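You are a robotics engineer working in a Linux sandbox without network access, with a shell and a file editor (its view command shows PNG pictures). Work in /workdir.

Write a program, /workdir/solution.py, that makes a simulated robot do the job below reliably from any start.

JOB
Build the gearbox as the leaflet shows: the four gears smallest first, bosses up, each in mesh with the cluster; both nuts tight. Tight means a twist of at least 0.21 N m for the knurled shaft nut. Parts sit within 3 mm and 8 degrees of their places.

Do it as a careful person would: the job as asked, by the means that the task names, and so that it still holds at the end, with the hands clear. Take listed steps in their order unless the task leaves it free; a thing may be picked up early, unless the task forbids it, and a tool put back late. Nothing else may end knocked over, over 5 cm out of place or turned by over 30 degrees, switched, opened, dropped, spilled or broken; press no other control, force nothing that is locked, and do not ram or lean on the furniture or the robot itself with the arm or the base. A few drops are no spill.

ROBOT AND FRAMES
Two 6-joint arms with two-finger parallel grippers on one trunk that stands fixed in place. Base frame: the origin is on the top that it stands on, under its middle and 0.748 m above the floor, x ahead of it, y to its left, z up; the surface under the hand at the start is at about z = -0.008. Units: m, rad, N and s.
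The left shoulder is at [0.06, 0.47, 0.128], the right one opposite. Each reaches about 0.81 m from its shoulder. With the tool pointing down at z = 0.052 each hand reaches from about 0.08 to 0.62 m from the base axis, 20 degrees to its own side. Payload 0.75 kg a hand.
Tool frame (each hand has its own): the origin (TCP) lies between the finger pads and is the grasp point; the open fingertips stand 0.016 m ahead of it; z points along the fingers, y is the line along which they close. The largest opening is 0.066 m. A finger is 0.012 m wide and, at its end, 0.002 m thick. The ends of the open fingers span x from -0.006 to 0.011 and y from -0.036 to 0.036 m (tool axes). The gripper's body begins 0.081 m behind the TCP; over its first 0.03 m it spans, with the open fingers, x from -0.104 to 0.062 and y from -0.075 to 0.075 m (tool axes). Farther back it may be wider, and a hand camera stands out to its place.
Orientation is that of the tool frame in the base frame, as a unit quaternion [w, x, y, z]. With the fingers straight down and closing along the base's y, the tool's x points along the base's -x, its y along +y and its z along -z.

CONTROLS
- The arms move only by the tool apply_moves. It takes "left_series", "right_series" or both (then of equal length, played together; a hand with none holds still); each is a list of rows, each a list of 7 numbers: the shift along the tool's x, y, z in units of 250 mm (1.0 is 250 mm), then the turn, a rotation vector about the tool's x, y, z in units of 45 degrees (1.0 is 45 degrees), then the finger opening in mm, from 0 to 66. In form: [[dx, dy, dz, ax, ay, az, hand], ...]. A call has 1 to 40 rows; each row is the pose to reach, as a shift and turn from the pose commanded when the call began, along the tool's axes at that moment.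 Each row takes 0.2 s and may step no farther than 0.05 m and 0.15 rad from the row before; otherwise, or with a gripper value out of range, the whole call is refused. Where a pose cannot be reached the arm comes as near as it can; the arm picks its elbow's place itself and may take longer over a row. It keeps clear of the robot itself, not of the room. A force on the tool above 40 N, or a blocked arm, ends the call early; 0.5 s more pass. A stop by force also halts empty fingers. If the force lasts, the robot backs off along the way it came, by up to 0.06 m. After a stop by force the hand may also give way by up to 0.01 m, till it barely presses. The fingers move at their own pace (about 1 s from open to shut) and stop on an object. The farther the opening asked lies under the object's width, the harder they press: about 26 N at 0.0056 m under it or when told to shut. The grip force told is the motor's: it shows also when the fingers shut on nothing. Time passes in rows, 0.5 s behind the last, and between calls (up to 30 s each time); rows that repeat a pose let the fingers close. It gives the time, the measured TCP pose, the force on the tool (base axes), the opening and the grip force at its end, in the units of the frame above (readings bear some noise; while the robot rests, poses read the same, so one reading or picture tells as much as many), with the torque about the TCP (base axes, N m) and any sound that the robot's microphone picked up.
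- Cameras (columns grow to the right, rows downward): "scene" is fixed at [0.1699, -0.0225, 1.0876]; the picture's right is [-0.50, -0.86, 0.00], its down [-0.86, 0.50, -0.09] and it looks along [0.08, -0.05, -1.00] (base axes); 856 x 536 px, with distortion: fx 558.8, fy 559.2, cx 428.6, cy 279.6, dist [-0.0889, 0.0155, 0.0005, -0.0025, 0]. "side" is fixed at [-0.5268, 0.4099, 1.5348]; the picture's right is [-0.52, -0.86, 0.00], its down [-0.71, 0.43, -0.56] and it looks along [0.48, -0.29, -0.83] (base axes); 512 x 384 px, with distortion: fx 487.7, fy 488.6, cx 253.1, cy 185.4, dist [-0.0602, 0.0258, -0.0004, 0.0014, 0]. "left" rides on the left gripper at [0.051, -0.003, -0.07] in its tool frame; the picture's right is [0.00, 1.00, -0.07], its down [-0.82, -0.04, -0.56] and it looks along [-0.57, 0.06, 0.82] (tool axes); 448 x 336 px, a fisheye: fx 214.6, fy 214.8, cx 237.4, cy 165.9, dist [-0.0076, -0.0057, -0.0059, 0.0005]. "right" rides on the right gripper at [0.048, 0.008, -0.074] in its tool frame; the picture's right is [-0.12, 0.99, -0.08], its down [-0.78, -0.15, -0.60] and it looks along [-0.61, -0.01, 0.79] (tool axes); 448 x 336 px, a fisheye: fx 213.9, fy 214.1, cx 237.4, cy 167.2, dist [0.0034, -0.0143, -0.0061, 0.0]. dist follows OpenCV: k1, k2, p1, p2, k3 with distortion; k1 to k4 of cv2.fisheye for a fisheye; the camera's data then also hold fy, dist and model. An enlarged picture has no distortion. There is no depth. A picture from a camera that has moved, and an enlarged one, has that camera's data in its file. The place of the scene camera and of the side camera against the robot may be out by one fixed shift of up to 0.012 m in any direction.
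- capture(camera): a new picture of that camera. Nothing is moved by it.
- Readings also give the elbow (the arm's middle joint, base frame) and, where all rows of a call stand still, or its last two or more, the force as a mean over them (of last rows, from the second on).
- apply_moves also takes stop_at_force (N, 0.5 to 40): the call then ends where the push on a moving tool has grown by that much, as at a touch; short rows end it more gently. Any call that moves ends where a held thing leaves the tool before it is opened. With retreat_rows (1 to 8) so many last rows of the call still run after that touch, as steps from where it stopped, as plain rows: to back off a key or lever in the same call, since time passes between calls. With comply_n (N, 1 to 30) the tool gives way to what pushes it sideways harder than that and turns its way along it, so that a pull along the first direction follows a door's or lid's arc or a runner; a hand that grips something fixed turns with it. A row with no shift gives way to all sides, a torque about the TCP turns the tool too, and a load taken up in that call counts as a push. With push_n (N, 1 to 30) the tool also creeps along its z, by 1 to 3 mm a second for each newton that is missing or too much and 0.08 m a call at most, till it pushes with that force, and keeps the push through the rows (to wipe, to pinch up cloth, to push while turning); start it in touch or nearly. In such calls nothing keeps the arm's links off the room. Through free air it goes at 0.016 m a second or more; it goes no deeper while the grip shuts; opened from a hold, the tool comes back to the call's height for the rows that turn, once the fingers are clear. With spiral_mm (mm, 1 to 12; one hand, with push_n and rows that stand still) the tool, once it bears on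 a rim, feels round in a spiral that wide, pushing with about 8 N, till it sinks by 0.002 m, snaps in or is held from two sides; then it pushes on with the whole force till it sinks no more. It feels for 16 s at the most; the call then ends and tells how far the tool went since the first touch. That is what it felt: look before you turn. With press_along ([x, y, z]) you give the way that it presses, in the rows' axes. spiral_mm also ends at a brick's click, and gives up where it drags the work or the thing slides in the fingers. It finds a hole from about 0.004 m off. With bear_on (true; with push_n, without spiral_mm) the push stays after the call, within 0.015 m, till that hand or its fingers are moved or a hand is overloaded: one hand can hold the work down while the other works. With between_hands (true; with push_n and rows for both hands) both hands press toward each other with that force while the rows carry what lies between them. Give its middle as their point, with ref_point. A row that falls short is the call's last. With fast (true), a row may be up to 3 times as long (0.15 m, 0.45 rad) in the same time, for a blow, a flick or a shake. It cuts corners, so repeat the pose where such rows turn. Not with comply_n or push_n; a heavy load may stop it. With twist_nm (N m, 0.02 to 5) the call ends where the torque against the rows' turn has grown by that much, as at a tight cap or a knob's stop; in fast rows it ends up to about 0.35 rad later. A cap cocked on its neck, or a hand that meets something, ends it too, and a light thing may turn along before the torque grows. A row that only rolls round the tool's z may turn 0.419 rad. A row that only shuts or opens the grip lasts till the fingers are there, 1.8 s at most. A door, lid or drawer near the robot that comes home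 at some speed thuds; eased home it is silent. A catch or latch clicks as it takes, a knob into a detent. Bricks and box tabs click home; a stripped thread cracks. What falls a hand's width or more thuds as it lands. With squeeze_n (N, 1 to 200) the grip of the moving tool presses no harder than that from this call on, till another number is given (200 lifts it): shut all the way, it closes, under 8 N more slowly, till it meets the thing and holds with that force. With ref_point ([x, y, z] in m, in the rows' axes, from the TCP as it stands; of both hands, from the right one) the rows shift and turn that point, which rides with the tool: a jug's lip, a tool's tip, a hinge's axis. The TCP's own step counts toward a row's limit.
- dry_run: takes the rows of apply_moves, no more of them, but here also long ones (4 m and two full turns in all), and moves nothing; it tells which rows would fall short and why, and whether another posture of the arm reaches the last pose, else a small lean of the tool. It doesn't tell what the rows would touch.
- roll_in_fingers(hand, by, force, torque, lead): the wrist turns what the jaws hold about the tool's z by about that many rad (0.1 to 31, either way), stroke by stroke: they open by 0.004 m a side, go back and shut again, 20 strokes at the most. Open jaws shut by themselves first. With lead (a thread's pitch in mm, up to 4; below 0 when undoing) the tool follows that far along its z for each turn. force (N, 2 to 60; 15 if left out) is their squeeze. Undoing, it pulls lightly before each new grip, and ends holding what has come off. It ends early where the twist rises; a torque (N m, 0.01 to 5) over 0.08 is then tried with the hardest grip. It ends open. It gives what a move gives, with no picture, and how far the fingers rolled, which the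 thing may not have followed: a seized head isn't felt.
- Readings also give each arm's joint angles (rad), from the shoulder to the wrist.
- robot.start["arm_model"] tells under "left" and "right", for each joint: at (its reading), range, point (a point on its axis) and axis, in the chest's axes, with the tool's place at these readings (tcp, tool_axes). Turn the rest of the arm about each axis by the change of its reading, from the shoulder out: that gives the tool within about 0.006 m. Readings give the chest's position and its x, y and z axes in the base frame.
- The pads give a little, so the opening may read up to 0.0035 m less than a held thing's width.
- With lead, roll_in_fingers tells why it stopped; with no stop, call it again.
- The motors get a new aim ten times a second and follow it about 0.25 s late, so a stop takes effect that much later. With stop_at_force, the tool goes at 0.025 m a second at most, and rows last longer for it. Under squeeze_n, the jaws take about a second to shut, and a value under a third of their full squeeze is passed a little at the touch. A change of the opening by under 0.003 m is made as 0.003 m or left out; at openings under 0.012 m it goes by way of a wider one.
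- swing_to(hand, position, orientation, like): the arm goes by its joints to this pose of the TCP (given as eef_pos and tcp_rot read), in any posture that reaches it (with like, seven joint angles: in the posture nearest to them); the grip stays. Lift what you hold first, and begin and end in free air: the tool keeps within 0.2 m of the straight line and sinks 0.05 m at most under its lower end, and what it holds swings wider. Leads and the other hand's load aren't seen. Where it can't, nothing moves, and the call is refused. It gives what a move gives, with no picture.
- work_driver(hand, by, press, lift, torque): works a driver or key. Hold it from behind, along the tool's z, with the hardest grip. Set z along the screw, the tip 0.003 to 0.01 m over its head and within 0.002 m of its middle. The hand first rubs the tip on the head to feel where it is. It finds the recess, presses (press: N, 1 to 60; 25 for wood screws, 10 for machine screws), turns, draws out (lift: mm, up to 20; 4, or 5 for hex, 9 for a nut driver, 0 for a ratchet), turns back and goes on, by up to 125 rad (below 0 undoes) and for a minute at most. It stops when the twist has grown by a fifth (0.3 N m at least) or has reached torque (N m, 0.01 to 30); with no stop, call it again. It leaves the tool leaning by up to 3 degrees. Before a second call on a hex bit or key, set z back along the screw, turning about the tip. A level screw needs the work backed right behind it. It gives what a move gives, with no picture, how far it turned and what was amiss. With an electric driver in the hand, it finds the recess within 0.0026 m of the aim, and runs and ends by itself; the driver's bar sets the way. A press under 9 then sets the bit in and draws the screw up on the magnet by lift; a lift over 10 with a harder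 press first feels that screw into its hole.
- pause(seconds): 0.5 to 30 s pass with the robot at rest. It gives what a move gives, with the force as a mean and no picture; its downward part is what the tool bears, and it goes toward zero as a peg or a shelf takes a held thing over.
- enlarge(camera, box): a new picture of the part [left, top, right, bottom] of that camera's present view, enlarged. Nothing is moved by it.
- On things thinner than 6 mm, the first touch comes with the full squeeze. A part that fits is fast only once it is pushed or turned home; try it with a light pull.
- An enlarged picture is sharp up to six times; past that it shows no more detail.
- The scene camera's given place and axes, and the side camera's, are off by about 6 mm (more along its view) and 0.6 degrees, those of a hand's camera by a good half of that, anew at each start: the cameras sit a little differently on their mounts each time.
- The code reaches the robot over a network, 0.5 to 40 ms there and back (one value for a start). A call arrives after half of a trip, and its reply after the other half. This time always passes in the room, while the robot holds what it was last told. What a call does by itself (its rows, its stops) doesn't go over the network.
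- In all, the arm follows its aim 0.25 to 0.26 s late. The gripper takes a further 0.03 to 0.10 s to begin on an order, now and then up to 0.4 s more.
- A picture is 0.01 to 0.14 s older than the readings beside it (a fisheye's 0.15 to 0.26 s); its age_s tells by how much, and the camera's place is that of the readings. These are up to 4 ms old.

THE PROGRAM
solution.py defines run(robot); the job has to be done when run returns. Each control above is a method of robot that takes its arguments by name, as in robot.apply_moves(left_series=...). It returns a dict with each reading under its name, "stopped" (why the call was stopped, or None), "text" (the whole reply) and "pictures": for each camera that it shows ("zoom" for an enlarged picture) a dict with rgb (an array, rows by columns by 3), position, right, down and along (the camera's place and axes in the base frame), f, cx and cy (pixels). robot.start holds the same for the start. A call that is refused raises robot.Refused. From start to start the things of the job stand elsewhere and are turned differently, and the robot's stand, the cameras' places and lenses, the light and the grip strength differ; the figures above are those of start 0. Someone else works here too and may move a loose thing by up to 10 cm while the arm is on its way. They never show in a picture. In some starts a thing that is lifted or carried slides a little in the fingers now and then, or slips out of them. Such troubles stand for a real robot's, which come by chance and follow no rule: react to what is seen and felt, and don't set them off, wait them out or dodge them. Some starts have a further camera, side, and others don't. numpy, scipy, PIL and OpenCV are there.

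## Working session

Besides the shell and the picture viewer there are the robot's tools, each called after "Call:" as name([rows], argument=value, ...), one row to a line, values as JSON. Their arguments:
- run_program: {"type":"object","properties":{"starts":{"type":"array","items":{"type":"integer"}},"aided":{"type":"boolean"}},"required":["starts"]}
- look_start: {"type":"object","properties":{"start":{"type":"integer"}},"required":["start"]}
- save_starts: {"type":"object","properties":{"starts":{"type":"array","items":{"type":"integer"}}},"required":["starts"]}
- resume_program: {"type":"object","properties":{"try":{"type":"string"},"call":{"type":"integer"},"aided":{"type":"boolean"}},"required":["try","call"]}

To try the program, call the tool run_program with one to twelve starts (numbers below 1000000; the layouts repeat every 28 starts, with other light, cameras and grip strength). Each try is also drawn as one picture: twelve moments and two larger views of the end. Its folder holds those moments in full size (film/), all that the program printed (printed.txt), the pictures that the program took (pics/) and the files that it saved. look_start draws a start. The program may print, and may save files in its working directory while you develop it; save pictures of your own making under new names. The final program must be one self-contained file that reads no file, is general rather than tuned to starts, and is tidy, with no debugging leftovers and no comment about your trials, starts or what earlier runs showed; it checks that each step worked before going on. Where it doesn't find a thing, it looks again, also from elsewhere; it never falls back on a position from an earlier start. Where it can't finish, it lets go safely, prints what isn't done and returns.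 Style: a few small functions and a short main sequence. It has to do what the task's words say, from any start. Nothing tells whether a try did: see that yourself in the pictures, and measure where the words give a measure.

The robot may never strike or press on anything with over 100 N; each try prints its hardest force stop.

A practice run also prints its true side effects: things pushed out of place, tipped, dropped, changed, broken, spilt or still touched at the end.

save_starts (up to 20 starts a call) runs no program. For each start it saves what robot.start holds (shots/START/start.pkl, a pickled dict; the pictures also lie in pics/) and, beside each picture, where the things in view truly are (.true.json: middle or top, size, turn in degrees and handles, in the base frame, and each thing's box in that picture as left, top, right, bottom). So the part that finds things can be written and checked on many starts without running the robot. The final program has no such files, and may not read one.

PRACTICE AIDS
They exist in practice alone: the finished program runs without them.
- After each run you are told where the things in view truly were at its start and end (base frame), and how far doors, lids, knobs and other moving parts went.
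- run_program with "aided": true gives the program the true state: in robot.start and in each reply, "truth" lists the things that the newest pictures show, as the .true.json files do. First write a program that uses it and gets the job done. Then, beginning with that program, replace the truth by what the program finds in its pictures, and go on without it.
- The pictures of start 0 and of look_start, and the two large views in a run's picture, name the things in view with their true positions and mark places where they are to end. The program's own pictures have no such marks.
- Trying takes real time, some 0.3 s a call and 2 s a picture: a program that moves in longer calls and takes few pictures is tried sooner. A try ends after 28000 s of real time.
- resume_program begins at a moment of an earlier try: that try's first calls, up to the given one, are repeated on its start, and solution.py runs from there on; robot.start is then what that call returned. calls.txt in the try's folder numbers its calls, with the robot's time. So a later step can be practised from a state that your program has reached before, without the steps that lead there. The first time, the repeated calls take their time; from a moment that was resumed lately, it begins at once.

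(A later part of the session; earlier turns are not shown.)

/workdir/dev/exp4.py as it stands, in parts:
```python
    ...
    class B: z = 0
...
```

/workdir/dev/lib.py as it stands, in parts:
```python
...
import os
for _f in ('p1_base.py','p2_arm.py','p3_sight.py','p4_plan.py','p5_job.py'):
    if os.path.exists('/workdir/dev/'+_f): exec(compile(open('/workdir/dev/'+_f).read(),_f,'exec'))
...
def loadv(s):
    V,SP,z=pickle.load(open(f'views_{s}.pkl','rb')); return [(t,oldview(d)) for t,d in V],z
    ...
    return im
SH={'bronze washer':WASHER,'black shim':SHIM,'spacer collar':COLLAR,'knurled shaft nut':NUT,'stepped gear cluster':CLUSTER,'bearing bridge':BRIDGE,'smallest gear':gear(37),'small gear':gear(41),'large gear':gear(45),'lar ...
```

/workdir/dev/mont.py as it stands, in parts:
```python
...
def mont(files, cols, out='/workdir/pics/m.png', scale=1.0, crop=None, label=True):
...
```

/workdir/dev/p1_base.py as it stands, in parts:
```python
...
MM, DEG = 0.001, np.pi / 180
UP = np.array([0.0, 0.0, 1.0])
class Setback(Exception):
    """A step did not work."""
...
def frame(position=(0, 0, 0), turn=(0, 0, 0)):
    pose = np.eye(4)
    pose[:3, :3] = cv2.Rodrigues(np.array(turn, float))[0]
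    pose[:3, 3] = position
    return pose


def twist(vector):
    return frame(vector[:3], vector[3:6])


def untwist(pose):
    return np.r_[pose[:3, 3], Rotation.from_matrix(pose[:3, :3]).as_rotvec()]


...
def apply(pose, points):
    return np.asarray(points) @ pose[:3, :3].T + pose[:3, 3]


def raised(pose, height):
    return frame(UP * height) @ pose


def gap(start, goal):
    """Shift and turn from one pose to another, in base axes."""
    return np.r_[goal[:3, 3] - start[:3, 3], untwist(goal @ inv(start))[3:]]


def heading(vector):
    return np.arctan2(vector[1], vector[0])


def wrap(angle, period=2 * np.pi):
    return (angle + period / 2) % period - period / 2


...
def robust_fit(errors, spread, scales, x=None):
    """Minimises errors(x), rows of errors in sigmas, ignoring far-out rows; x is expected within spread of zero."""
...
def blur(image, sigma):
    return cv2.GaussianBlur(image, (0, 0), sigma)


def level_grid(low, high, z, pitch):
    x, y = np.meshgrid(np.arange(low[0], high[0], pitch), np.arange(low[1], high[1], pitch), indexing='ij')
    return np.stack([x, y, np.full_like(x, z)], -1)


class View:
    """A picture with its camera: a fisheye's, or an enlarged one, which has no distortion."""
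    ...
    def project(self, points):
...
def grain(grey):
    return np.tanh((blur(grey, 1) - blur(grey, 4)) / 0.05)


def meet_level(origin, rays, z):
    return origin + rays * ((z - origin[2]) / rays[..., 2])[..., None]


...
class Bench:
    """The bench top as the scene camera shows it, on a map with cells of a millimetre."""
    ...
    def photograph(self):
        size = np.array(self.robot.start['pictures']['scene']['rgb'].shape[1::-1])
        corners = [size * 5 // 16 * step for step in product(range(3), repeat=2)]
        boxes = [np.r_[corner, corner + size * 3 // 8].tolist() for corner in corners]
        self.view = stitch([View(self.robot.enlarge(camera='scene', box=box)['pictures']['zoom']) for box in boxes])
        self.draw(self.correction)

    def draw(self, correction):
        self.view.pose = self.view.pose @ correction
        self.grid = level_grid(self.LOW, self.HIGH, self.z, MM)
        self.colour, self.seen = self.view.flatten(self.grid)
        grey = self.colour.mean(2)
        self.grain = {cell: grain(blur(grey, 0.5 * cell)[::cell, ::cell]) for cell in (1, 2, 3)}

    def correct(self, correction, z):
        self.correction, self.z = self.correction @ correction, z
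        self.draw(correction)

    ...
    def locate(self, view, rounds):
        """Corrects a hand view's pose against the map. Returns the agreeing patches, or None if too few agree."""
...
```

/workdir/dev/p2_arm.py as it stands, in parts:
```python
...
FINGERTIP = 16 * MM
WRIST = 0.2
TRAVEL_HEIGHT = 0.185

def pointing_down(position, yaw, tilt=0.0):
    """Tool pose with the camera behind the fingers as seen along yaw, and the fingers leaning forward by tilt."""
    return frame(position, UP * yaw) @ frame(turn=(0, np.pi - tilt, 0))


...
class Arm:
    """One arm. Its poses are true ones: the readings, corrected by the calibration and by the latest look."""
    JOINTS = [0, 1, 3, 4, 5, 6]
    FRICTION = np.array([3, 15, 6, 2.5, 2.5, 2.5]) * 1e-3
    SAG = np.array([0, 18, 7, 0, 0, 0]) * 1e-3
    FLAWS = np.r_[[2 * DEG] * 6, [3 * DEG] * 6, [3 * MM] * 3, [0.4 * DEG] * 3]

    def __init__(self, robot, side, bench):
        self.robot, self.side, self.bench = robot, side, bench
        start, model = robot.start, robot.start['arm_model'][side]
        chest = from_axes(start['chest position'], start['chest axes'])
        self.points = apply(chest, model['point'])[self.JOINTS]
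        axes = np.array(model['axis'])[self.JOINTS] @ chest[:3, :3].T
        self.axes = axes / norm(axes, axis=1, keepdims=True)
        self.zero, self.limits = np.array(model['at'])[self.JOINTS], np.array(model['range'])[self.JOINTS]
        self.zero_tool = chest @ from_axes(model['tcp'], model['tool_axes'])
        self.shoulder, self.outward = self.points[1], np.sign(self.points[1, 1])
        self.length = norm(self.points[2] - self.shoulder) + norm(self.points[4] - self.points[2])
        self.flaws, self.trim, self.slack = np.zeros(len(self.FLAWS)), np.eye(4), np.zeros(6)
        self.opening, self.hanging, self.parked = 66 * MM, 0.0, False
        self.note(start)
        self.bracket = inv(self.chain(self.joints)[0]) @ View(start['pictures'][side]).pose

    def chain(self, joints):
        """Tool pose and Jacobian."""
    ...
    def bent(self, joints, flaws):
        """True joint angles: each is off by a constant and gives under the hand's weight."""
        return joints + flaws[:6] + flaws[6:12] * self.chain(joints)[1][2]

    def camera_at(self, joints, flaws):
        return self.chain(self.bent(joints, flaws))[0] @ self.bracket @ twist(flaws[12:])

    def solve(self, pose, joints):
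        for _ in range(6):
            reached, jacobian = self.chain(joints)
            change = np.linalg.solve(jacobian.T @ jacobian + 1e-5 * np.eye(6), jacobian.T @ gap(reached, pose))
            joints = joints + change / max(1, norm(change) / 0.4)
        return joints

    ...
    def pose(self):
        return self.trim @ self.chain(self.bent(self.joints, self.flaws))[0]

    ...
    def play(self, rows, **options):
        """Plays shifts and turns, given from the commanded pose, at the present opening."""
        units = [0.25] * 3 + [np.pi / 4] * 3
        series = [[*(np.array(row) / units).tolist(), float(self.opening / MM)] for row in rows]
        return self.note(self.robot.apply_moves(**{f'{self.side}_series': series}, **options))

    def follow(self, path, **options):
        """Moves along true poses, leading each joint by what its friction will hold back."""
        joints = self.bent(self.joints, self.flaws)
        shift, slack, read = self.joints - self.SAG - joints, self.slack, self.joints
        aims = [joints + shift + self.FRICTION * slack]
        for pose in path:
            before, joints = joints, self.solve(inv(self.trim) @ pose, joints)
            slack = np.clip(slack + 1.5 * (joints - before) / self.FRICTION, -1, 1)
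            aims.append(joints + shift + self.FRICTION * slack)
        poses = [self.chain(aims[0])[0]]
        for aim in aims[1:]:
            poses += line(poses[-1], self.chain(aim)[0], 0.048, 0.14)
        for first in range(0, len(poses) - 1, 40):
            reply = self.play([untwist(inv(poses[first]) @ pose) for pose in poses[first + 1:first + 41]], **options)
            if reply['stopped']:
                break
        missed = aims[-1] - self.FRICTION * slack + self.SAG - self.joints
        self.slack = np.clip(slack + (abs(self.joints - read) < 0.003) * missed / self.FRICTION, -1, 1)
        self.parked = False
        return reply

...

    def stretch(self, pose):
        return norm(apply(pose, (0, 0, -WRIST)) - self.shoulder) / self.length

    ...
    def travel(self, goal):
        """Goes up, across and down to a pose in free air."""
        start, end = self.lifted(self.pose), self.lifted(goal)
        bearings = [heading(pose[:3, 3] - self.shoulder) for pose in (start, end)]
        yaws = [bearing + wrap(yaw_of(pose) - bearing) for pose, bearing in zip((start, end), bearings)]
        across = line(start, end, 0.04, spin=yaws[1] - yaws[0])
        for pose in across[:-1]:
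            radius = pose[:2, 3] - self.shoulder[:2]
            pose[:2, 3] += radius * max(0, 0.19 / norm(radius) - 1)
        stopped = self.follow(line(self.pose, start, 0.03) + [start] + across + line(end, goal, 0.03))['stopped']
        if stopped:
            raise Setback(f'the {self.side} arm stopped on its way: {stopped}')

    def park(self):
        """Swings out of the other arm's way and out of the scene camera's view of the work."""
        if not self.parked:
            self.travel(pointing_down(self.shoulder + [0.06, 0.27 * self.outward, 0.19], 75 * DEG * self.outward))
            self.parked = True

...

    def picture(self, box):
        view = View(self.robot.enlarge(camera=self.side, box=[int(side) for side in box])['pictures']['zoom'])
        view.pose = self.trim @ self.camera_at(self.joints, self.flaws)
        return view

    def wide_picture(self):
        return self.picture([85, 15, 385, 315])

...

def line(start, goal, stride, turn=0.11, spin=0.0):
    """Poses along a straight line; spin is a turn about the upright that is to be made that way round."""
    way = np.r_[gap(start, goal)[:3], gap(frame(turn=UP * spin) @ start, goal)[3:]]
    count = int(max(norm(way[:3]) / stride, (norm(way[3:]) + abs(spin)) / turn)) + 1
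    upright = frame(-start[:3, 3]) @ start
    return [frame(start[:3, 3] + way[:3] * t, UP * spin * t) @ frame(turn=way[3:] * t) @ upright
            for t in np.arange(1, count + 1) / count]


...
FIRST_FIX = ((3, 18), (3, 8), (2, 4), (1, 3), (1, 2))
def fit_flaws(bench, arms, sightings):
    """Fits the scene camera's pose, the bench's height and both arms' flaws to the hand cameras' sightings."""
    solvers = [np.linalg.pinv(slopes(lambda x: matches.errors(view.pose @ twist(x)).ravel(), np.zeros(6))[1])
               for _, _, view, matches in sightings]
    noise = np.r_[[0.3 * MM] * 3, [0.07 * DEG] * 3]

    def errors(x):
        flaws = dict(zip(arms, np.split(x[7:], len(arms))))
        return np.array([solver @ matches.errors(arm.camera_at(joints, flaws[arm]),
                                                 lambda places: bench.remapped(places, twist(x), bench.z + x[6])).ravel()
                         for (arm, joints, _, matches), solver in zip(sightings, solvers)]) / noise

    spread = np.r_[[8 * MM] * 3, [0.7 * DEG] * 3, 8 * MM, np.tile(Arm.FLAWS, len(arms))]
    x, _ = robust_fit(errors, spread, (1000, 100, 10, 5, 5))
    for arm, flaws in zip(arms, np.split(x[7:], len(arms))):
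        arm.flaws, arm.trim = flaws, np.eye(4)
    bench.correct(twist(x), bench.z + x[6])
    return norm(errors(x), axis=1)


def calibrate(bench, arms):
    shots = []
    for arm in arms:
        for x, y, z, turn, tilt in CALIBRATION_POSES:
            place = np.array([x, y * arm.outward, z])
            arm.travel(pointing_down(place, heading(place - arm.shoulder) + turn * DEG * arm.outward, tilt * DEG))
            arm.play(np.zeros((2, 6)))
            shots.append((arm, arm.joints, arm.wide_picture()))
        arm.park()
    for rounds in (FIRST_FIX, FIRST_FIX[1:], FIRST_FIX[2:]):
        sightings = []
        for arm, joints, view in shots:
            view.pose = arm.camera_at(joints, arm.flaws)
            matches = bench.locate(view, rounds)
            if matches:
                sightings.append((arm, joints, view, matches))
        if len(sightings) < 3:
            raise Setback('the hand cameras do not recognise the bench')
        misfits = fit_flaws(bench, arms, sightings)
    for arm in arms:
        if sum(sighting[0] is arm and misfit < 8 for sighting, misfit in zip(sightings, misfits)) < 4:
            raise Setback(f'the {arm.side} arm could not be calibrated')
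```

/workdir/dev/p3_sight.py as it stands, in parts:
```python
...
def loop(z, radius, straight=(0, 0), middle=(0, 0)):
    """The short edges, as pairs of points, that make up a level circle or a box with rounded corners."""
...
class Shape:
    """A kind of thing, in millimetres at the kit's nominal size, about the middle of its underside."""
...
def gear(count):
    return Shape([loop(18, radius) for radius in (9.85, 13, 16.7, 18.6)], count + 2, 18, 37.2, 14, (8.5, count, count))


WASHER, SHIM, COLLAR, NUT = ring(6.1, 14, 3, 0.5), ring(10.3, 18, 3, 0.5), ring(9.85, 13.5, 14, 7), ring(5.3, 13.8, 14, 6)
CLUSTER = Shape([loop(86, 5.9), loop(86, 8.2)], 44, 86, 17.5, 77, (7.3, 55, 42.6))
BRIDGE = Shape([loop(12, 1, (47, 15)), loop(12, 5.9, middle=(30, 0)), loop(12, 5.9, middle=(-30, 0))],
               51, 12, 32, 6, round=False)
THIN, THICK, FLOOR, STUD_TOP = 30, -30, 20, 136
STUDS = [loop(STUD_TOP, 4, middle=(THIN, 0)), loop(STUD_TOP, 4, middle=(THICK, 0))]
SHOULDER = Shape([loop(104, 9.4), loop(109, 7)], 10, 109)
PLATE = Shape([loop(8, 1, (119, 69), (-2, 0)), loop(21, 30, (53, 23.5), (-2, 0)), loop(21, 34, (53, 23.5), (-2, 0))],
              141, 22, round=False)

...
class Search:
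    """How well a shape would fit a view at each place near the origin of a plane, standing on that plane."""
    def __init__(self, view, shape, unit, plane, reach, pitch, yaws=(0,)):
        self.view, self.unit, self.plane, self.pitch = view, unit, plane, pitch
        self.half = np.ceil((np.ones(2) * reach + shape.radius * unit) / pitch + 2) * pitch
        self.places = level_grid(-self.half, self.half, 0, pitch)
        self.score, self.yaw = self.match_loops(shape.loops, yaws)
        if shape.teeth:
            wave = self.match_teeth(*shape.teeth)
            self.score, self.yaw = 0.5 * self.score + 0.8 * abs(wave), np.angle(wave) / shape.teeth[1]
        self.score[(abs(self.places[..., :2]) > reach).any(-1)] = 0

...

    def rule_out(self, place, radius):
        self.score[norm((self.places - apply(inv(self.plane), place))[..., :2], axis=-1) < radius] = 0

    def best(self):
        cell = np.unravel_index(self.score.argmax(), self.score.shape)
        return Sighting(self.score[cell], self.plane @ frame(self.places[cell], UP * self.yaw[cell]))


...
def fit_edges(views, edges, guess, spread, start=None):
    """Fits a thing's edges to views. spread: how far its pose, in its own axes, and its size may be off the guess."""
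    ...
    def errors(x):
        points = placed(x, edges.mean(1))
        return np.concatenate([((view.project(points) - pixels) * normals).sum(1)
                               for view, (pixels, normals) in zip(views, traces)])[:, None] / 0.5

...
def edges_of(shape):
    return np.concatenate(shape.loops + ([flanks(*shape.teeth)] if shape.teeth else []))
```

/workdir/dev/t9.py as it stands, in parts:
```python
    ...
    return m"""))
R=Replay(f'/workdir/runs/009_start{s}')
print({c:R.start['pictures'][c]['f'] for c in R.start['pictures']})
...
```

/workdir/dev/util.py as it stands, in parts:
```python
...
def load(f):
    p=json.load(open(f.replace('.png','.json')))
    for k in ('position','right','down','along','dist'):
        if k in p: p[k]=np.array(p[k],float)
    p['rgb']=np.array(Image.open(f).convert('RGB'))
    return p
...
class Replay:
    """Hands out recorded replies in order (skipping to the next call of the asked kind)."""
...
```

```bash
cd /workdir/dev && python - <<'E'
s=open('p2_arm.py').read()
s=s.replace("the readings, corrected by the calibration and by the latest look.","the readings, corrected by the calibration.")
s=s.replace("self.flaws, self.trim, self.slack = np.zeros(len(self.FLAWS)), np.eye(4), np.zeros(6)","self.flaws, self.slack = np.zeros(len(self.FLAWS)), np.zeros(6)")
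s=s.replace("return self.trim @ self.chain(self.bent","return self.chain(self.bent").replace("= 66 * MM, 0.0, False","= WIDE_OPEN, 0.0, False").replace("WRIST = 0.2\n","WIDE_OPEN = 66 * MM\nWRIST = 0.2\n")
s=s.replace("    SAG = np.array([0, 18, 7, 0, 0, 0]) * 1e-3","    SAG = np.array([0, 16, 6, 0, 0, 0]) * 1e-3").replace("[3 * DEG] * 6, [3 * MM]","[1 * DEG] * 6, [3 * MM]")
a=s.index("    def follow("); b=s.index("    def stretch(")
s=s[:a]+'''    def follow(self, path, touching=False, **options):
        """Moves along true poses, leading each joint by what its friction will hold back.

        slack is how far each joint's command is ahead of it, in units of that friction; only a touch takes it past one.
        """
        joints = self.bent(self.joints, self.flaws)
        shift, slack, read = self.joints - self.SAG - joints, self.slack, self.joints
        aims = [joints + shift + self.FRICTION * slack]
        for pose in path:
            before, joints = joints, self.solve(pose, joints)
            slack = np.clip(np.clip(slack, -1, 1) + 1.5 * (joints - before) / self.FRICTION, -1, 1)
            aims.append(joints + shift + self.FRICTION * slack)
        poses = [self.chain(aims[0])[0]]
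        for aim in aims[1:] + aims[-1:]:
            poses += line(poses[-1], self.chain(aim)[0], 0.048, 0.14)
        self.parked = False
        for first in range(0, len(poses) - 1, 40):
            rows = [untwist(inv(poses[first]) @ pose) for pose in poses[first + 1:first + 41]]
            stopped = self.play(rows, **options)['stopped']
            if stopped:
                self.slack = np.zeros(6)
                raise Setback(f'the {self.side} arm stopped: {stopped}')
        missed = (aims[-1] + self.SAG - self.joints) / self.FRICTION - slack
        self.slack = slack + missed if touching else np.clip(slack + missed * (abs(self.joints - read) < 0.003), -1, 1)

    def move(self, goal, stride=0.03, **options):
        self.follow(line(self.pose, goal, stride), **options)

    def settle(self, goal, across=1 * MM, upright=2.5 * MM, lean=1 * DEG, point=(0, 0, FINGERTIP)):
        """Nudges the tool until a point that rides with it is as near to its goal as asked."""
        for _ in range(12):
            miss = apply(goal, point) - apply(self.pose, point)
            if norm(gap(self.pose, goal)[3:]) > lean or abs(miss[2]) > upright or norm(miss[:2]) > 3 * MM:
                self.move(goal, 0.015)
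            elif norm(miss[:2]) > across:
                self.play([np.r_[(miss * [0.9, 0.9, 0.5]) @ self.chain(self.joints)[0][:3, :3], 0, 0, 0]] * 2)
            else:
                break
        log('   settle', _, miss * 1e3, gap(self.pose, goal)[3:] / DEG)  #D

'''+s[b:]
a=s.index("        stopped = self.follow(line(self.pose, start"); b=s.index("    def park(")
s=s[:a]+"        self.follow(line(self.pose, start, 0.03) + [start] + across + [end] + line(end, goal, 0.03))\n\n"+s[b:]
a=s.index("    def picture("); b=s.index("def line(")
s=s[:a]+'''    def view_of(self, picture):
        view = View(picture)
        self.joints = self.solve(view.pose @ inv(self.bracket), self.joints)
        view.pose = self.camera_at(self.joints, self.flaws)
        return view

    def picture(self):
        return self.view_of(self.robot.capture(camera=self.side)['pictures'][self.side])

    def close_up(self, place, radius):
        """An enlarged picture of what lies within a radius of a place."""
        self.camera.pose = self.camera_at(self.joints, self.flaws)
        half = self.camera.focal * np.arctan(radius / norm(place - self.camera.pose[:3, 3]))
        middle = np.clip(self.camera.project(place), half, self.camera.size - half)
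        box = np.clip([middle - half, middle + half], 0, self.camera.size).astype(int).ravel().tolist()
        return self.view_of(self.robot.enlarge(camera=self.side, box=box)['pictures']['zoom'])


'''+s[b:]
s=s.replace("        self.bracket = inv(self.chain(self.joints)[0]) @ View(start['pictures'][side]).pose","        self.camera = View(start['pictures'][side])\n        self.bracket = inv(self.chain(self.joints)[0]) @ self.camera.pose")
s=s.replace("""    x, _ = robust_fit(errors, spread, (1000, 100, 10, 5, 5))
    for arm, flaws in zip(arms, np.split(x[7:], len(arms))):
        arm.flaws, arm.trim = flaws, np.eye(4)
    bench.correct(twist(x), bench.z + x[6])
    return norm(errors(x), axis=1)
""","""    x = robust_fit(errors, spread, (1000, 100, 10, 4, 3))
    misfits = norm(errors(x), axis=1)
    for arm, flaws in zip(arms, np.split(x[7:], len(arms))):
        arm.flaws = flaws
    bench.correct(twist(x), bench.z + x[6])
    log('calibration', misfits, [len(s[3].rays) for s in sightings], bench.z)  #D
    return misfits
""")
s=s.replace("""            arm.play(np.zeros((2, 6)))
            shots.append((arm, arm.joints, arm.wide_picture()))""","""            arm.play(np.zeros((1, 6)))
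            view = arm.picture()
            shots.append((arm, arm.joints, view))""")
open('p2_arm.py','w').write(s)
s=open('p3_sight.py').read()
s=s.replace("""loop(21, 30, (53, 23.5), (-2, 0)), loop(21, 34, (53, 23.5), (-2, 0))],
              141, 22, round=False)""","""loop(21, 33, (53.3, 24.3), (-2, 0))], 141, 22, round=False)""")
open('p3_sight.py','w').write(s)
E
cat > p4_plan.py <<'E'


# ---------------------------------------------------------------- the kit, and where its parts are

@dataclass(eq=False)
class Part:
    name: str
    shape: Shape
    shaft: float           # its place along the plate,
    seat: float            # the height of its seat
    holder: float = 0      # and of the holder it comes on, in nominal millimetres
    pose: np.ndarray = None
    mounted: bool = False
    decoys: tuple = ()     # places where a close look did not find it


def leaflet_order():
    return [Part('bronze washer', WASHER, THIN, 20, 35), Part('spacer collar', COLLAR, THICK, 20),
            Part('gear cluster', CLUSTER, THIN, 23), Part('smallest gear', gear(37), THICK, 34),
            Part('small gear', gear(41), THICK, 52), Part('large gear', gear(45), THICK, 70),
            Part('largest gear', gear(48), THICK, 88), Part('black shim', SHIM, THICK, 106, 35),
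            Part('bridge', BRIDGE, 0, 109), Part('first nut', NUT, THICK, 121), Part('second nut', NUT, THIN, 121)]


def distances(mask, cell):
    """Signed distance from the marked cells of a map."""
    outside, inside = (cv2.distanceTransform(np.uint8(side), cv2.DIST_L2, 5) for side in (~mask, mask))
    return (outside - inside) * cell


class Kit:
    """The base plate, the parts and what else is on the bench. unit is the length of a nominal millimetre."""
    CELL = 3

    def __init__(self, bench):
        self.bench, self.parts, self.unit, self.plate = bench, leaflet_order(), MM, None

    def on_shaft(self, shaft, height):
        return self.plate @ frame(np.array([shaft, 0, height]) * self.unit)

    def search_bench(self, view, shape, unit, height, pitch):
        low, high = np.array(self.bench.LOW), np.array(self.bench.HIGH)
        plane = frame([*(low + high) / 2, self.bench.z + height * unit])
        yaws = [0] if shape.round else np.arange(0, np.pi, 2 * pitch / (shape.radius * MM))
        return Search(view, shape, unit, plane, (high - low) / 2 - 0.07, pitch, yaws)

    def spot_plate(self):
        finds = [(self.search_bench(self.bench.view, PLATE, unit, 0, 3 * MM).best(), unit)
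                 for unit in np.arange(0.9, 1.05, 0.02) * MM]
        sighting, unit = max(finds, key=lambda find: find[0].score)
        self.plate, growth = fit_edges([self.bench.view], edges_of(PLATE) * unit, sighting.pose,
                                       [3 * MM, 3 * MM, 0, 0, 0, 2 * DEG, 0.02])
        self.unit = unit * growth
        log('plate', sighting.score, self.plate[:3, 3] * 1e3, heading(self.plate[:3, 0]) / DEG, self.unit)  #D

    def measure_plate(self, views):
        """Finds out which shaft is the thick one, and the exact place and size of the plate."""
        def thickness(shaft):
            return sum(Search(view, SHOULDER, self.unit, self.on_shaft(shaft, 0), 7 * MM, 0.5 * MM).best().score
                       for view in views)

        log('thickness', thickness(THICK), thickness(THIN))  #D
        if thickness(THIN) > thickness(THICK):
            self.plate = self.plate @ frame((-4 * self.unit, 0, 0), UP * np.pi)
        for loops in (PLATE.loops, PLATE.loops + STUDS):
            self.plate, growth = fit_edges(views, np.concatenate(loops) * self.unit, self.plate,
                                           [2 * MM, 2 * MM, 0.3 * MM, 0, 0, 1 * DEG, 0.005])
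            self.unit *= growth
            log('plate', self.plate[:3, 3] * 1e3, heading(self.plate[:3, 0]) / DEG, self.unit)  #D

    def spot_parts(self, views, least_score):
        """Looks for the parts whose place is not known, the big and unmistakable ones first."""
        for part in sorted(self.parts, key=lambda part: -part.shape.radius):
            if part.pose is None:
                finds = []
                for view, height in product(views, {0, part.holder}):
                    search = self.search_bench(view, part.shape, self.unit, height, MM)
                    for other in self.parts:
                        if other.pose is not None:
                            search.rule_out(other.pose[:3, 3], (other.shape.radius + 8) * self.unit)
                    for place in part.decoys:
                        search.rule_out(place, 4 * MM)
                    finds.append(search.best())
                best = max(finds, key=lambda find: find.score)
                part.pose = best.pose if best.score > least_score else None
                log('spot', part.name, f'{best.score:.2f}', best.pose[:3, 3] * 1e3)  #D

    def map_clutter(self):
        """Maps how far each place is from anything that is not bare wood, and from big things like the leaflet."""
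        colour = blur(self.bench.colour, 1.5)[::self.CELL, ::self.CELL]
        grid, seen = self.bench.grid[::self.CELL, ::self.CELL], self.bench.seen[::self.CELL, ::self.CELL]
        wood = np.median(colour[seen & (abs(grid[..., 0] - 0.25) < 0.2) & (abs(grid[..., 1]) < 0.5)], axis=0)
        light = (colour - wood).mean(2)
        odd = ~seen | (abs(light) > 0.55) | (norm(colour - wood - light[..., None], axis=2) > 0.12)
        cell = self.CELL * MM
        self.spots = grid
        self.to_clutter = distances(cv2.medianBlur(np.uint8(odd), 5) > 0, cell)
        cores = (distances(self.to_clutter < 6 * MM, cell) < -65 * MM) & (norm(grid - self.plate[:3, 3], axis=2) > 0.12)
        self.to_tall = distances(cores, cell) - 60 * MM

    def bodies(self, without=None):
        """Rows of x, y, radius and top for the shafts and the loose parts."""
        posts = [(self.on_shaft(shaft, 0), 8, STUD_TOP) for shaft in (THIN, THICK)]
        posts += [(part.pose, part.shape.radius, part.shape.height) for part in self.parts
                  if part.pose is not None and not part.mounted and part is not without]
        return np.array([(*pose[:2, 3], radius * self.unit, pose[2, 3] + height * self.unit)
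                         for pose, radius, height in posts])

    def read_map(self, values, points):
        cells = np.round((points[..., :2] - self.bench.LOW) / (self.CELL * MM)).astype(int)
        return values[tuple(np.moveaxis(np.clip(cells, 0, np.array(values.shape) - 1), -1, 0))]

    def crowding(self, points, bodies):
        """A cost for points of the hand that come near known bodies, low clutter or tall things."""
        beside = norm(points[:, None, :2] - bodies[:, :2], axis=2) - bodies[:, 2]
        known = np.maximum(beside, points[:, None, 2] - bodies[:, 3]).min()
        height = points[:, 2] - self.bench.z
        low = np.maximum(self.read_map(self.to_clutter, points), height - 60 * MM)
        tall = (self.read_map(self.to_tall, points) + 0.2 * height).min()
        return (max(0, 15 * MM - known) * 3 + np.clip(8 * MM - low, 0, 8 * MM).mean() + max(0, 15 * MM - tall) / 2) / MM


# ---------------------------------------------------------------- choosing an arm and a grip

PINCH = np.array([2.5, 0, 13]) * MM
TILTS = np.array([0, 10, 20, 30]) * DEG
HOVER = 45 * MM
RELAY_COST = 25


def hand_points(opening):
    """Corners of the fingers, the rail, its bracket and the camera, in the tool frame."""
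    fingers = [(x, side * (opening / MM / 2 + y), 16 - 97 * t) for t in np.linspace(0, 1, 7) for side in (-1, 1)
               for x in (-2 - 22 * t, 8 + 35 * t) for y in (0, 2 + 40 * t)]
    rail = product((-35, 0, 35), range(-80, 81, 20), [-81])
    bracket = product((-104, -80, -56), (-25, 0, 25), [-81])
    camera = product((35, 50, 65), (-18, 0, 18), [-60])
    return np.array([*fingers, *rail, *bracket, *camera]) * MM


@dataclass
class Grip:
    """How an arm holds an upright part: the way its fingers lean, and by how much."""
    arm: Arm
    yaw: float
    tilt: float
    cost: float = np.inf

    def tool(self, kit, shape, pose):
        yaw = self.yaw if shape.round else self.yaw + wrap(heading(pose[:3, 0]) - self.yaw, np.pi)
        pinch = PINCH * [shape is not NUT, 1, 1]
        return pointing_down(pose[:3, 3] + UP * shape.pinch * kit.unit, yaw, self.tilt) @ frame(-pinch)


def best_grip(kit, arm, tilt, part, pose, rise, bodies):
    """The yaw at which an arm best holds a part at a pose, and can also raise it from there."""
    bearing, best = heading(pose[:3, 3] - arm.shoulder), Grip(arm, 0, tilt)
    yaws = bearing + np.arange(-135, 136, 15) * DEG if part.shape.round else heading(pose[:3, 0]) + np.r_[0, np.pi]
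    hand = hand_points(part.shape.width * kit.unit + 14 * MM)
    for grip in (Grip(arm, yaw, tilt) for yaw in yaws):
        tool, roll = grip.tool(kit, part.shape, pose), abs(wrap(grip.yaw - bearing))
        stretch = max(arm.stretch(tool), arm.stretch(raised(tool, rise)))
        if 0.25 < stretch < 0.985 and roll < 155 * DEG:
            grip.cost = kit.crowding(apply(tool, hand), bodies) + 20 * tilt + 2 * roll + 300 * max(0, stretch - 0.95)
            best = min(best, grip, key=lambda grip: grip.cost)
    return best


def bench_grip(kit, arm, tilt, part, pose):
    return best_grip(kit, arm, tilt, part, pose, HOVER + 10 * MM, kit.bodies(part))


def lowest_hold(part):
    """How far down its shaft a part can be carried before the stud meets the palm, in nominal millimetres."""
    return max(part.seat, STUD_TOP - 87 - part.shape.pinch)


def shaft_grip(kit, arm, tilt, part):
    if tilt and part.shape is NUT:
        return Grip(arm, 0, tilt)
    other_shafts = kit.bodies()[:2][[part.shaft != THIN, part.shaft != THICK]]
    rise = (STUD_TOP + 15 - lowest_hold(part)) * kit.unit
    return best_grip(kit, arm, tilt, part, kit.on_shaft(part.shaft, lowest_hold(part)), rise, other_shafts)


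def free_spots(kit, part):
    """Bare places on the bench that have room for a part."""
    spots, bodies = kit.spots[::7, ::7].reshape(-1, 3), kit.bodies(part)
    room = np.minimum(kit.read_map(kit.to_clutter, spots),
                      (norm(spots[:, None, :2] - bodies[:, :2], axis=2) - bodies[:, 2]).min(1))
    room -= part.shape.radius * kit.unit
    usable = (room > 5 * MM) & (abs(spots[:, 0] - 0.27) < 0.2) & (norm(spots[:, :2], axis=1) > 0.15)
    return spots[usable], room[usable]


def plan(kit, arms, part):
    """The grip to take a part with, the grip to deliver it with, and a spot if it has to be set down on the way."""
    holds = list(product(arms, TILTS))
    takes = [bench_grip(kit, arm, tilt, part, part.pose) for arm, tilt in holds]
    mounts = [shaft_grip(kit, arm, tilt, part) for arm, tilt in holds]
    plans = [(take.cost + mount.cost, take, mount, None) for take, mount in zip(takes, mounts)]
    takes, mounts = ([grip for grip in grips if grip.cost < np.inf] for grips in (takes, mounts))
    if takes and mounts and min(entry[0] for entry in plans) > RELAY_COST:
        spots, room = free_spots(kit, part)
        shoulders = [min(grips, key=lambda grip: grip.cost).arm.shoulder for grips in (takes, mounts)]
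        tightness = np.maximum(0, 25 - room / MM)
        strain = np.max([np.maximum(norm(spots - shoulder, axis=1), 0.45) for shoulder in shoulders], axis=0)
        for index in np.argsort(strain + 4 * MM * tightness)[:25]:
            spot = frame(spots[index], UP * heading(kit.plate[:3, 0]))
            onward = min(bench_grip(kit, mount.arm, mount.tilt, part, spot).cost + mount.cost for mount in mounts)
            for take in takes:
                leave = bench_grip(kit, take.arm, take.tilt, part, spot)
                plans.append((take.cost + leave.cost + tightness[index] + RELAY_COST + onward, take, leave, spot))
    cost, take, deliver, spot = min(plans, key=lambda entry: entry[0])
    log('plan', part.name, f'{cost:.0f} ({take.cost:.0f} {deliver.cost:.0f})', take.arm.side, np.array([take.tilt, take.yaw, deliver.yaw]) / DEG, None if spot is None else spot[:2, 3] * 1e3)  #D
    if cost == np.inf:
        raise Setback(f'the {part.name} is out of reach')
    return take, deliver, spot
E
cat >> lib.py <<'E'
def log(*a): print(*a)
def bench_from(d,z=None,tiles=None):
    R=Replay('/workdir/runs/'+d); B=Bench(R); B.z=-.008 if z is None else z; B.photograph(); return R,B
def showmap(B,K=None):
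    im=np.clip(np.exp(B.colour)-12,0,255).astype(np.uint8).copy()
    if K is not None:
        for m,c in ((K.to_clutter,(0,255,255)),(K.to_tall,(255,0,255))):
            for q in cv2.findContours(np.uint8(m<=0),cv2.RETR_LIST,cv2.CHAIN_APPROX_NONE)[0]: cv2.polylines(im,[q*K.CELL],True,c)
        for p in K.parts:
            if p.pose is not None:
                q=((meet_level(B.view.pose[:3,3],p.pose[:3,3]+UP*min(p.shape.height,14)*K.unit-B.view.pose[:3,3],B.z)[:2]-B.LOW)*1e3).astype(int)[::-1].tolist()
                cv2.circle(im,q,int(p.shape.radius+6),(0,255,0),2); cv2.putText(im,p.name,(q[0]+20,q[1]-15),0,.6,(255,255,0),2)
    return im
E
cat > t16.py <<'E'
from lib import *
ims=[]
for s in (28,2):
    t=time.time(); R,B=bench_from(f'009_start{s}'); V,SP,z=pickle.load(open(f'views_{s}.pkl','rb')); B.view.pose=SP[4]; B.z=z; B.draw(np.eye(4)); print(time.time()-t)
    K=Kit(B); K.spot_plate(); print(time.time()-t)
    K.measure_plate([v for t_,v in loadv(s)[0] if t_=='base'][1::2])
    K.spot_parts([B.view],.2); print(time.time()-t); K.map_clutter(); ims.append(showmap(B,K))
    arms=[Arm(R,x,B) for x in ('left','right')]
    for p in K.parts: plan(K,arms,p)
    print(time.time()-t)
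mont(ims,1,scale=.75)
E
python t16.py
```

```text
0.9066293239593506
plate 0.7038576 [ 298.89 -116.46   -6.27] 93.380973349554 0.0009829577183822847
18.054325342178345
thickness 1.1311619 0.43148267
plate [ 299.36 -116.08   -4.51] 93.5067482594894 0.0009808083532289145
plate [ 299.13 -116.06   -3.78] 93.49646627466296 0.0009771835473369429
spot bridge 0.82 [405.    -8.    -6.27]
spot largest gear 0.76 [ 150.   -161.     -6.27]
spot large gear 0.78 [ 425.   -306.     -6.27]
spot gear cluster 0.67 [185.   178.    -6.27]
spot small gear 0.79 [ 399.   -455.     -6.27]
spot smallest gear 0.78 [351.   213.    -6.27]
spot black shim 0.70 [266.   178.    27.93]
spot bronze washer 0.82 [323.    35.    -6.27]
spot first nut 0.78 [424.    78.    -6.27]
spot second nut 0.72 [269.   238.    -6.27]
spot spacer collar 0.86 [ 296.   -458.     -6.27]
29.710667371749878
plan bronze washer 14 (5 8) right [ 10.    32.48 -46.79] None
plan spacer collar 8 (3 5) right [10.    2.93 53.41] None
plan gear cluster 21 (10 10) left [ 30.   -66.78 -66.89] None
plan smallest gear 33 (0 0) left [  0.   -41.42 -78.83] [153.  -2.]
plan small gear 1 (0 0) right [ 0.    2.55 53.41] None
plan large gear 0 (0 0) right [ 0.   24.2  53.41] None
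plan largest gear 2 (2 0) right [ 0.   73.73 53.41] None
plan black shim 31 (6 0) left [   0.   -174.76  -78.83] [153.  -2.]
plan bridge 10 (5 5) right [10.   89.88 93.5 ] None
plan first nut 26 (1 0) left [  0.   -62.1  -78.83] [153.  -2.]
plan second nut 28 (3 0) left [   0.   -107.95  -78.83] [153.  -2.]
31.682368278503418
0.8240416049957275
plate 0.6916878 [272.1  -17.12  -7.93] 93.54458051435809 0.0009087764928077353
17.617579221725464
thickness 1.5915186 0.6353264
plate [271.48 -16.08  -5.31] 93.41606771803832 0.0009054858549759823
plate [271.37 -15.35  -3.45] 93.42012751629997 0.0009018810864628385
spot bridge 0.81 [410.   -79.    -7.93]
spot largest gear 0.77 [ 397.   -307.     -7.93]
spot large gear 0.79 [ 391.   -200.     -7.93]
spot gear cluster 0.59 [100.   175.    -7.93]
spot small gear 0.79 [457.   275.    -7.93]
spot smallest gear 0.78 [ 103.   -187.     -7.93]
spot black shim 0.74 [234.   284.    -7.93]
spot bronze washer 0.87 [ 297.   -294.     -7.93]
spot first nut 0.88 [ 448.   -410.     -7.93]
spot second nut 0.70 [232.   329.    -7.93]
spot spacer collar 0.86 [402.    50.    -7.93]
29.298782348632812
plan bronze washer 3 (0 3) right [ 0.   36.63  6.49] None
plan spacer collar 15 (7 8) right [20.   56.68 63.55] None
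plan gear cluster 3 (0 3) left [  0.   -82.29 -65.41] None
plan smallest gear 3 (2 1) right [ 0.   81.39 63.55] None
plan small gear 28 (2 0) left [  0.   -26.15 -79.75] [153. -44.]
plan large gear 2 (2 0) right [ 0.   39.23 63.55] None
plan largest gear 2 (2 0) right [ 0.   25.83 63.55] None
plan black shim 9 (5 4) left [ 10.   -91.9  -82.43] None
plan bridge 3 (2 1) right [  0.   103.36  93.42] None
plan first nut 0 (0 0) right [ 0.    8.81 63.55] None
plan second nut 1 (1 0) left [  0.   -54.33 -65.41] None
30.143412351608276
```

View /workdir/pics/m.png

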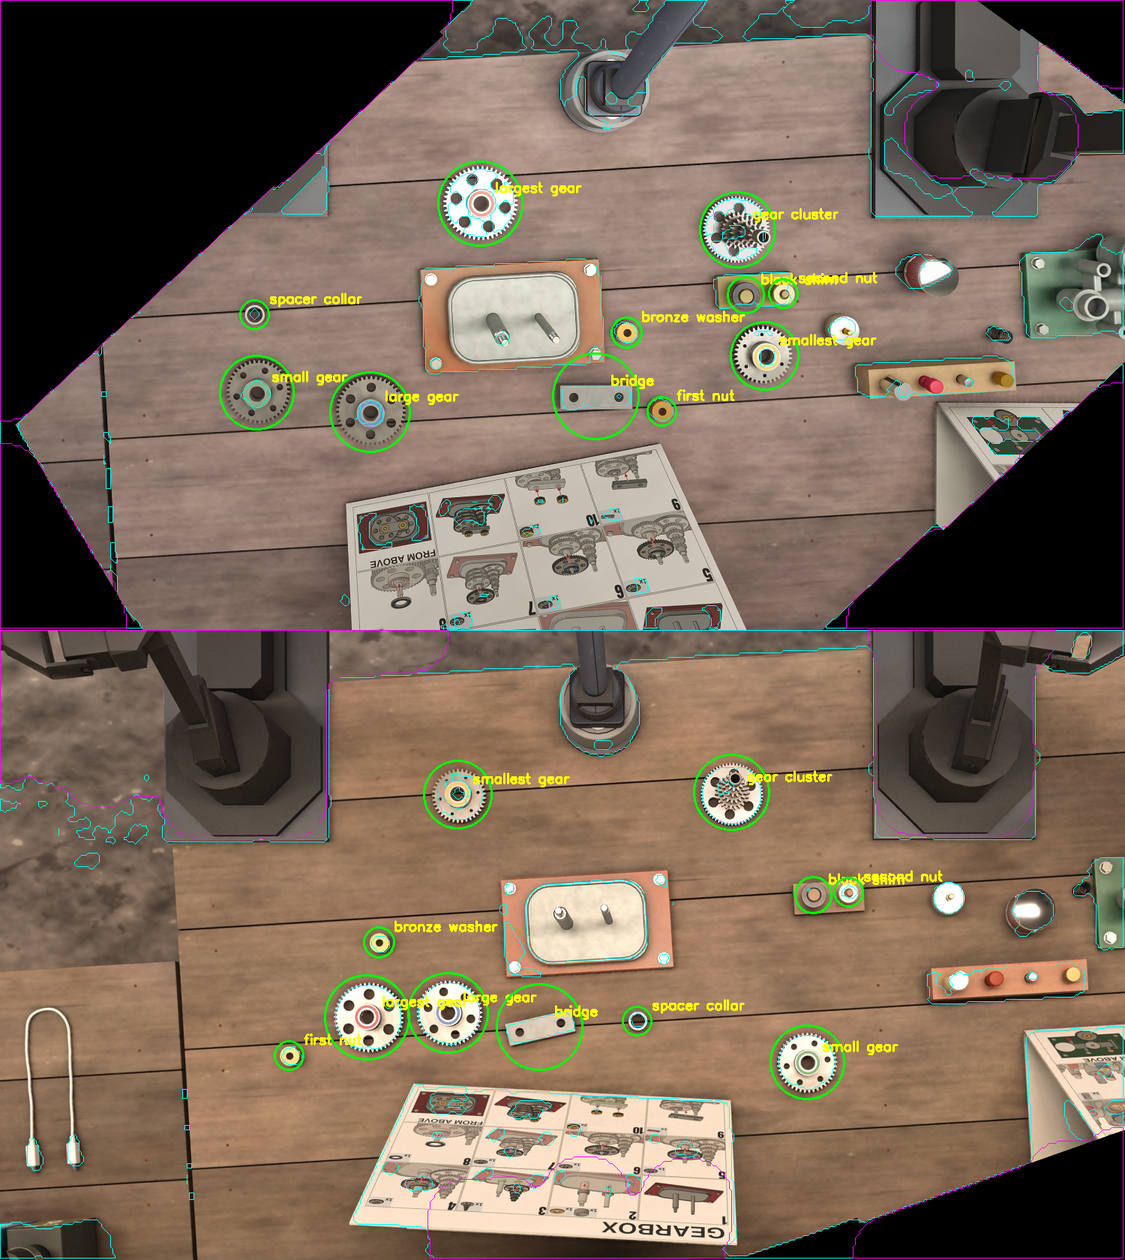

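```bash
cd /workdir/dev && python - <<'E'
s=open('p3_sight.py').read()
s=s.replace("""PLATE = Shape([loop(8, 1, (119, 69), (-2, 0)), loop(21, 33, (53.3, 24.3), (-2, 0))], 141, 22, round=False)""",
"""PLATE = Shape([loop(8, 1, (119, 69), (-2, 0)), loop(21, 30.5, (53, 24), (-2, 0))], 141, 22, round=False)
OUTLINE = PLATE.loops[:1] + [loop(9, 9, middle=bolt) for bolt in product((-110, 106), (-58, 58))]""")
open('p3_sight.py','w').write(s)
s=open('p2_arm.py').read()
s=s.replace("""    for arm in arms:
        if sum(sighting[0]""","""    bench.wood = np.concatenate([sighting[3].places for sighting in sightings])
    for arm in arms:
        if sum(sighting[0]""")
open('p2_arm.py','w').write(s)
s=open('p4_plan.py').read()
s=s.replace("""unit, 0, 3 * MM).best(), unit)
                 for unit in np.arange(0.9, 1.05, 0.02) * MM]""","""unit, 0, 4 * MM).best(), unit)
                 for unit in np.arange(0.91, 1.05, 0.03) * MM]""").replace("edges_of(PLATE) * unit","np.concatenate(OUTLINE) * unit").replace("(PLATE.loops, PLATE.loops + STUDS)","(OUTLINE, OUTLINE + STUDS)")
a=s.index("    def spot_parts("); b=s.index("    def bodies(")
s=s[:a]+'''    def spot(self, part, views):
        """The best match for a part in some views, leaving out the places of other parts and of its decoys."""
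        finds = []
        for view, height in product(views, {0, part.holder}):
            search = self.search_bench(view, part.shape, self.unit, height, MM)
            for other in self.parts:
                if other.pose is not None and not other.mounted:
                    search.score[search.near(other.pose, other.shape.height, other.shape.radius * self.unit)] = 0
            for decoy in part.decoys:
                search.score[search.near(decoy, part.shape.height, 4 * MM)] = 0
            if height:
                on_holder = self.holder is None or search.near(self.holder, part.shape.height, 60 * MM)
                search.score *= 1.4 * on_holder
            finds.append(search.best())
        return max(finds, key=lambda find: find.score)

    def spot_parts(self, views):
        """Looks for the parts whose place is not known, the big and unmistakable ones first."""
        for part in sorted(self.parts, key=lambda part: -part.shape.radius):
            if part.pose is None:
                sighting = self.spot(part, views)
                part.pose = sighting.pose if sighting.score > 0.42 else None
                if part.holder and self.holder is None:
                    self.holder = part.pose
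                log('spot', part.name, f'{sighting.score:.2f}', sighting.pose[:3, 3] * 1e3)  #D

    def take_stock(self):
        """Brings the places of the loose parts and the map of the clutter up to date with the scene picture."""
        for part in self.parts:
            if part.pose is not None and not part.mounted:
                if Search(self.bench.view, part.shape, self.unit, part.pose, 5 * MM, MM).best().score < 0.42:
                    part.pose = None
        self.spot_parts([self.bench.view])
        self.map_clutter()

    def map_clutter(self):
        """Maps how far each place is from anything that is not bare wood, and from big things like the leaflet.

        Bare wood is a stretch without steps in colour, seams aside, in which the hand cameras have matched the grain.
        """
        cell, every = self.CELL * MM, np.s_[::self.CELL, ::self.CELL]
        seamless = cv2.morphologyEx(blur(self.bench.colour, 0.7), cv2.MORPH_CLOSE, np.ones((7, 7)))
        steps = cv2.morphologyEx(seamless, cv2.MORPH_GRADIENT, np.ones((5, 5))).max(2) > 0.16
        count, stretches = cv2.connectedComponents(np.uint8(distances((steps | ~self.bench.seen)[every], cell) > 7 * MM))
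        matched = np.bincount(self.read_map(stretches, self.bench.wood), minlength=count)
        bare = (matched > 10 + 0.003 * np.bincount(stretches.ravel()))[stretches] & (stretches > 0)
        self.spots, self.to_clutter = self.bench.grid[every], distances(~bare, cell) + 9 * MM
        cores = (self.to_clutter < -60 * MM) & (norm(self.spots - self.plate[:3, 3], axis=2) > 0.13)
        self.to_tall = np.maximum(distances(cores, cell) - 85 * MM, self.to_clutter)
        self.to_tall = np.minimum(self.to_tall, norm(self.spots[..., :2], axis=2) - TRUNK_RADIUS)

'''+s[b:]
s=s.replace("self.bench, self.parts, self.unit, self.plate = bench, leaflet_order(), MM, None","self.bench, self.parts, self.unit = bench, leaflet_order(), MM\n        self.plate = self.holder = None").replace("def leaflet_order():","TRUNK_RADIUS = 0.07\n\n\ndef leaflet_order():")
open('p4_plan.py','w').write(s)
s=open('p3_sight.py').read()
a=s.index("    def rule_out("); b=s.index("    def best(")
s=s[:a]+'''    def near(self, pose, height, radius):
        """The places at which the shape's top would be seen near the top of a thing of that pose and height."""
        eye, top = apply(inv(self.plane), [self.view.pose[:3, 3], apply(pose, UP * height * self.unit)])
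        return norm((self.places - meet_level(eye, top - eye, self.top))[..., :2], axis=-1) < radius

'''+s[b:]
s=s.replace("        self.view, self.unit, self.plane, self.pitch = view, unit, plane, pitch\n        self.half = ","        self.view, self.unit, self.plane, self.pitch, self.top = view, unit, plane, pitch, shape.height * unit\n        half = ").replace("level_grid(-self.half, self.half, 0, pitch)","level_grid(-half, half, 0, pitch)")
open('p3_sight.py','w').write(s)
E
cat > t16.py <<'E'
from lib import *
ims=[]
for s in (28,2):
    t=time.time(); R,B=bench_from(f'009_start{s}'); V,SP,z=pickle.load(open(f'views_{s}.pkl','rb')); B.view.pose=SP[4]; B.z=z; B.draw(np.eye(4))
    M=[B.locate(v,FIRST_FIX[3:]) for t_,v in loadv(s)[0] if v.focal[0]<200]; B.wood=np.concatenate([m.places for m in M if m])
    K=Kit(B); K.spot_plate(); print(time.time()-t)
    W=[v for t_,v in loadv(s)[0] if t_=='base'][1::2]; K.measure_plate(W)
    for l in OUTLINE[1:]+STUDS:
        c=l.mean((0,1)); g=K.plate@frame(c*K.unit); p,f=fit_edges(W,(l-c)*K.unit,g,[MM,MM,MM,0,0,0,.05]); print(c,untwist(inv(g)@p)[:3]*1e3,f'{f:.2f}')
    K.take_stock(); print(time.time()-t); ims.append(showmap(B,K))
mont(ims,1,scale=.75)
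E
python t16.py | grep -v 'gear\|bridge'
```

```text
plate 0.62270087 [ 298.99 -115.05   -6.27] 94.0426887478681 0.0009939537877957899
10.957214832305908
thickness 1.1203244 0.43362013
plate [ 299.44 -115.99   -4.99] 93.5697477528231 0.000983102526768153
plate [ 299.14 -115.93   -3.95] 93.45647889389491 0.0009775503592440234
[-110.  -58.    9.] [0.98 1.56 1.29] 0.97
[-110.   58.    9.] [ 0.02 -1.31 -0.1 ] 0.95
[106. -58.   9.] [0.48 1.12 1.64] 0.91
[106.  58.   9.] [-0.64 -1.07  1.36] 0.96
[ 30.   0. 136.] [ 0.69  0.28 -0.25] 1.04
[-30.   0. 136.] [-0.32  0.16 -0.52] 1.05
spot black shim 0.98 [266.   178.    27.94]
spot bronze washer 1.07 [264.   227.    27.94]
spot first nut 0.83 [320.    32.    -6.27]
spot second nut 0.78 [424.    78.    -6.27]
spot spacer collar 0.86 [ 296.   -458.     -6.27]
22.403411626815796
plate 0.69675183 [271.81 -14.99  -7.93] 93.4661259958314 0.0009151327442945789
10.843255996704102
thickness 1.6132128 0.6610026
plate [271.53 -14.51  -5.89] 93.41956501293923 0.0009150253223667742
plate [271.56 -14.69  -5.12] 93.44751401719877 0.0009143395927145964
[-110.  -58.    9.] [1.2  1.54 2.04] 0.92
[-110.   58.    9.] [ 1.08 -1.31  1.81] 0.92
[106. -58.   9.] [-0.73  1.83  2.66] 0.93
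[106.  58.   9.] [-0.12 -0.91  0.37] 0.95
[ 30.   0. 136.] [0.62 0.06 0.01] 1.01
[-30.   0. 136.] [-0.3   0.18 -0.03] 1.02
spot black shim 1.01 [239.   280.    24.07]
spot bronze washer 1.13 [236.   325.    24.07]
spot first nut 0.88 [ 448.   -410.     -7.93]
spot second nut 0.88 [ 298.   -291.     -7.93]
spot spacer collar 0.87 [402.    50.    -7.93]
22.129425525665283
```

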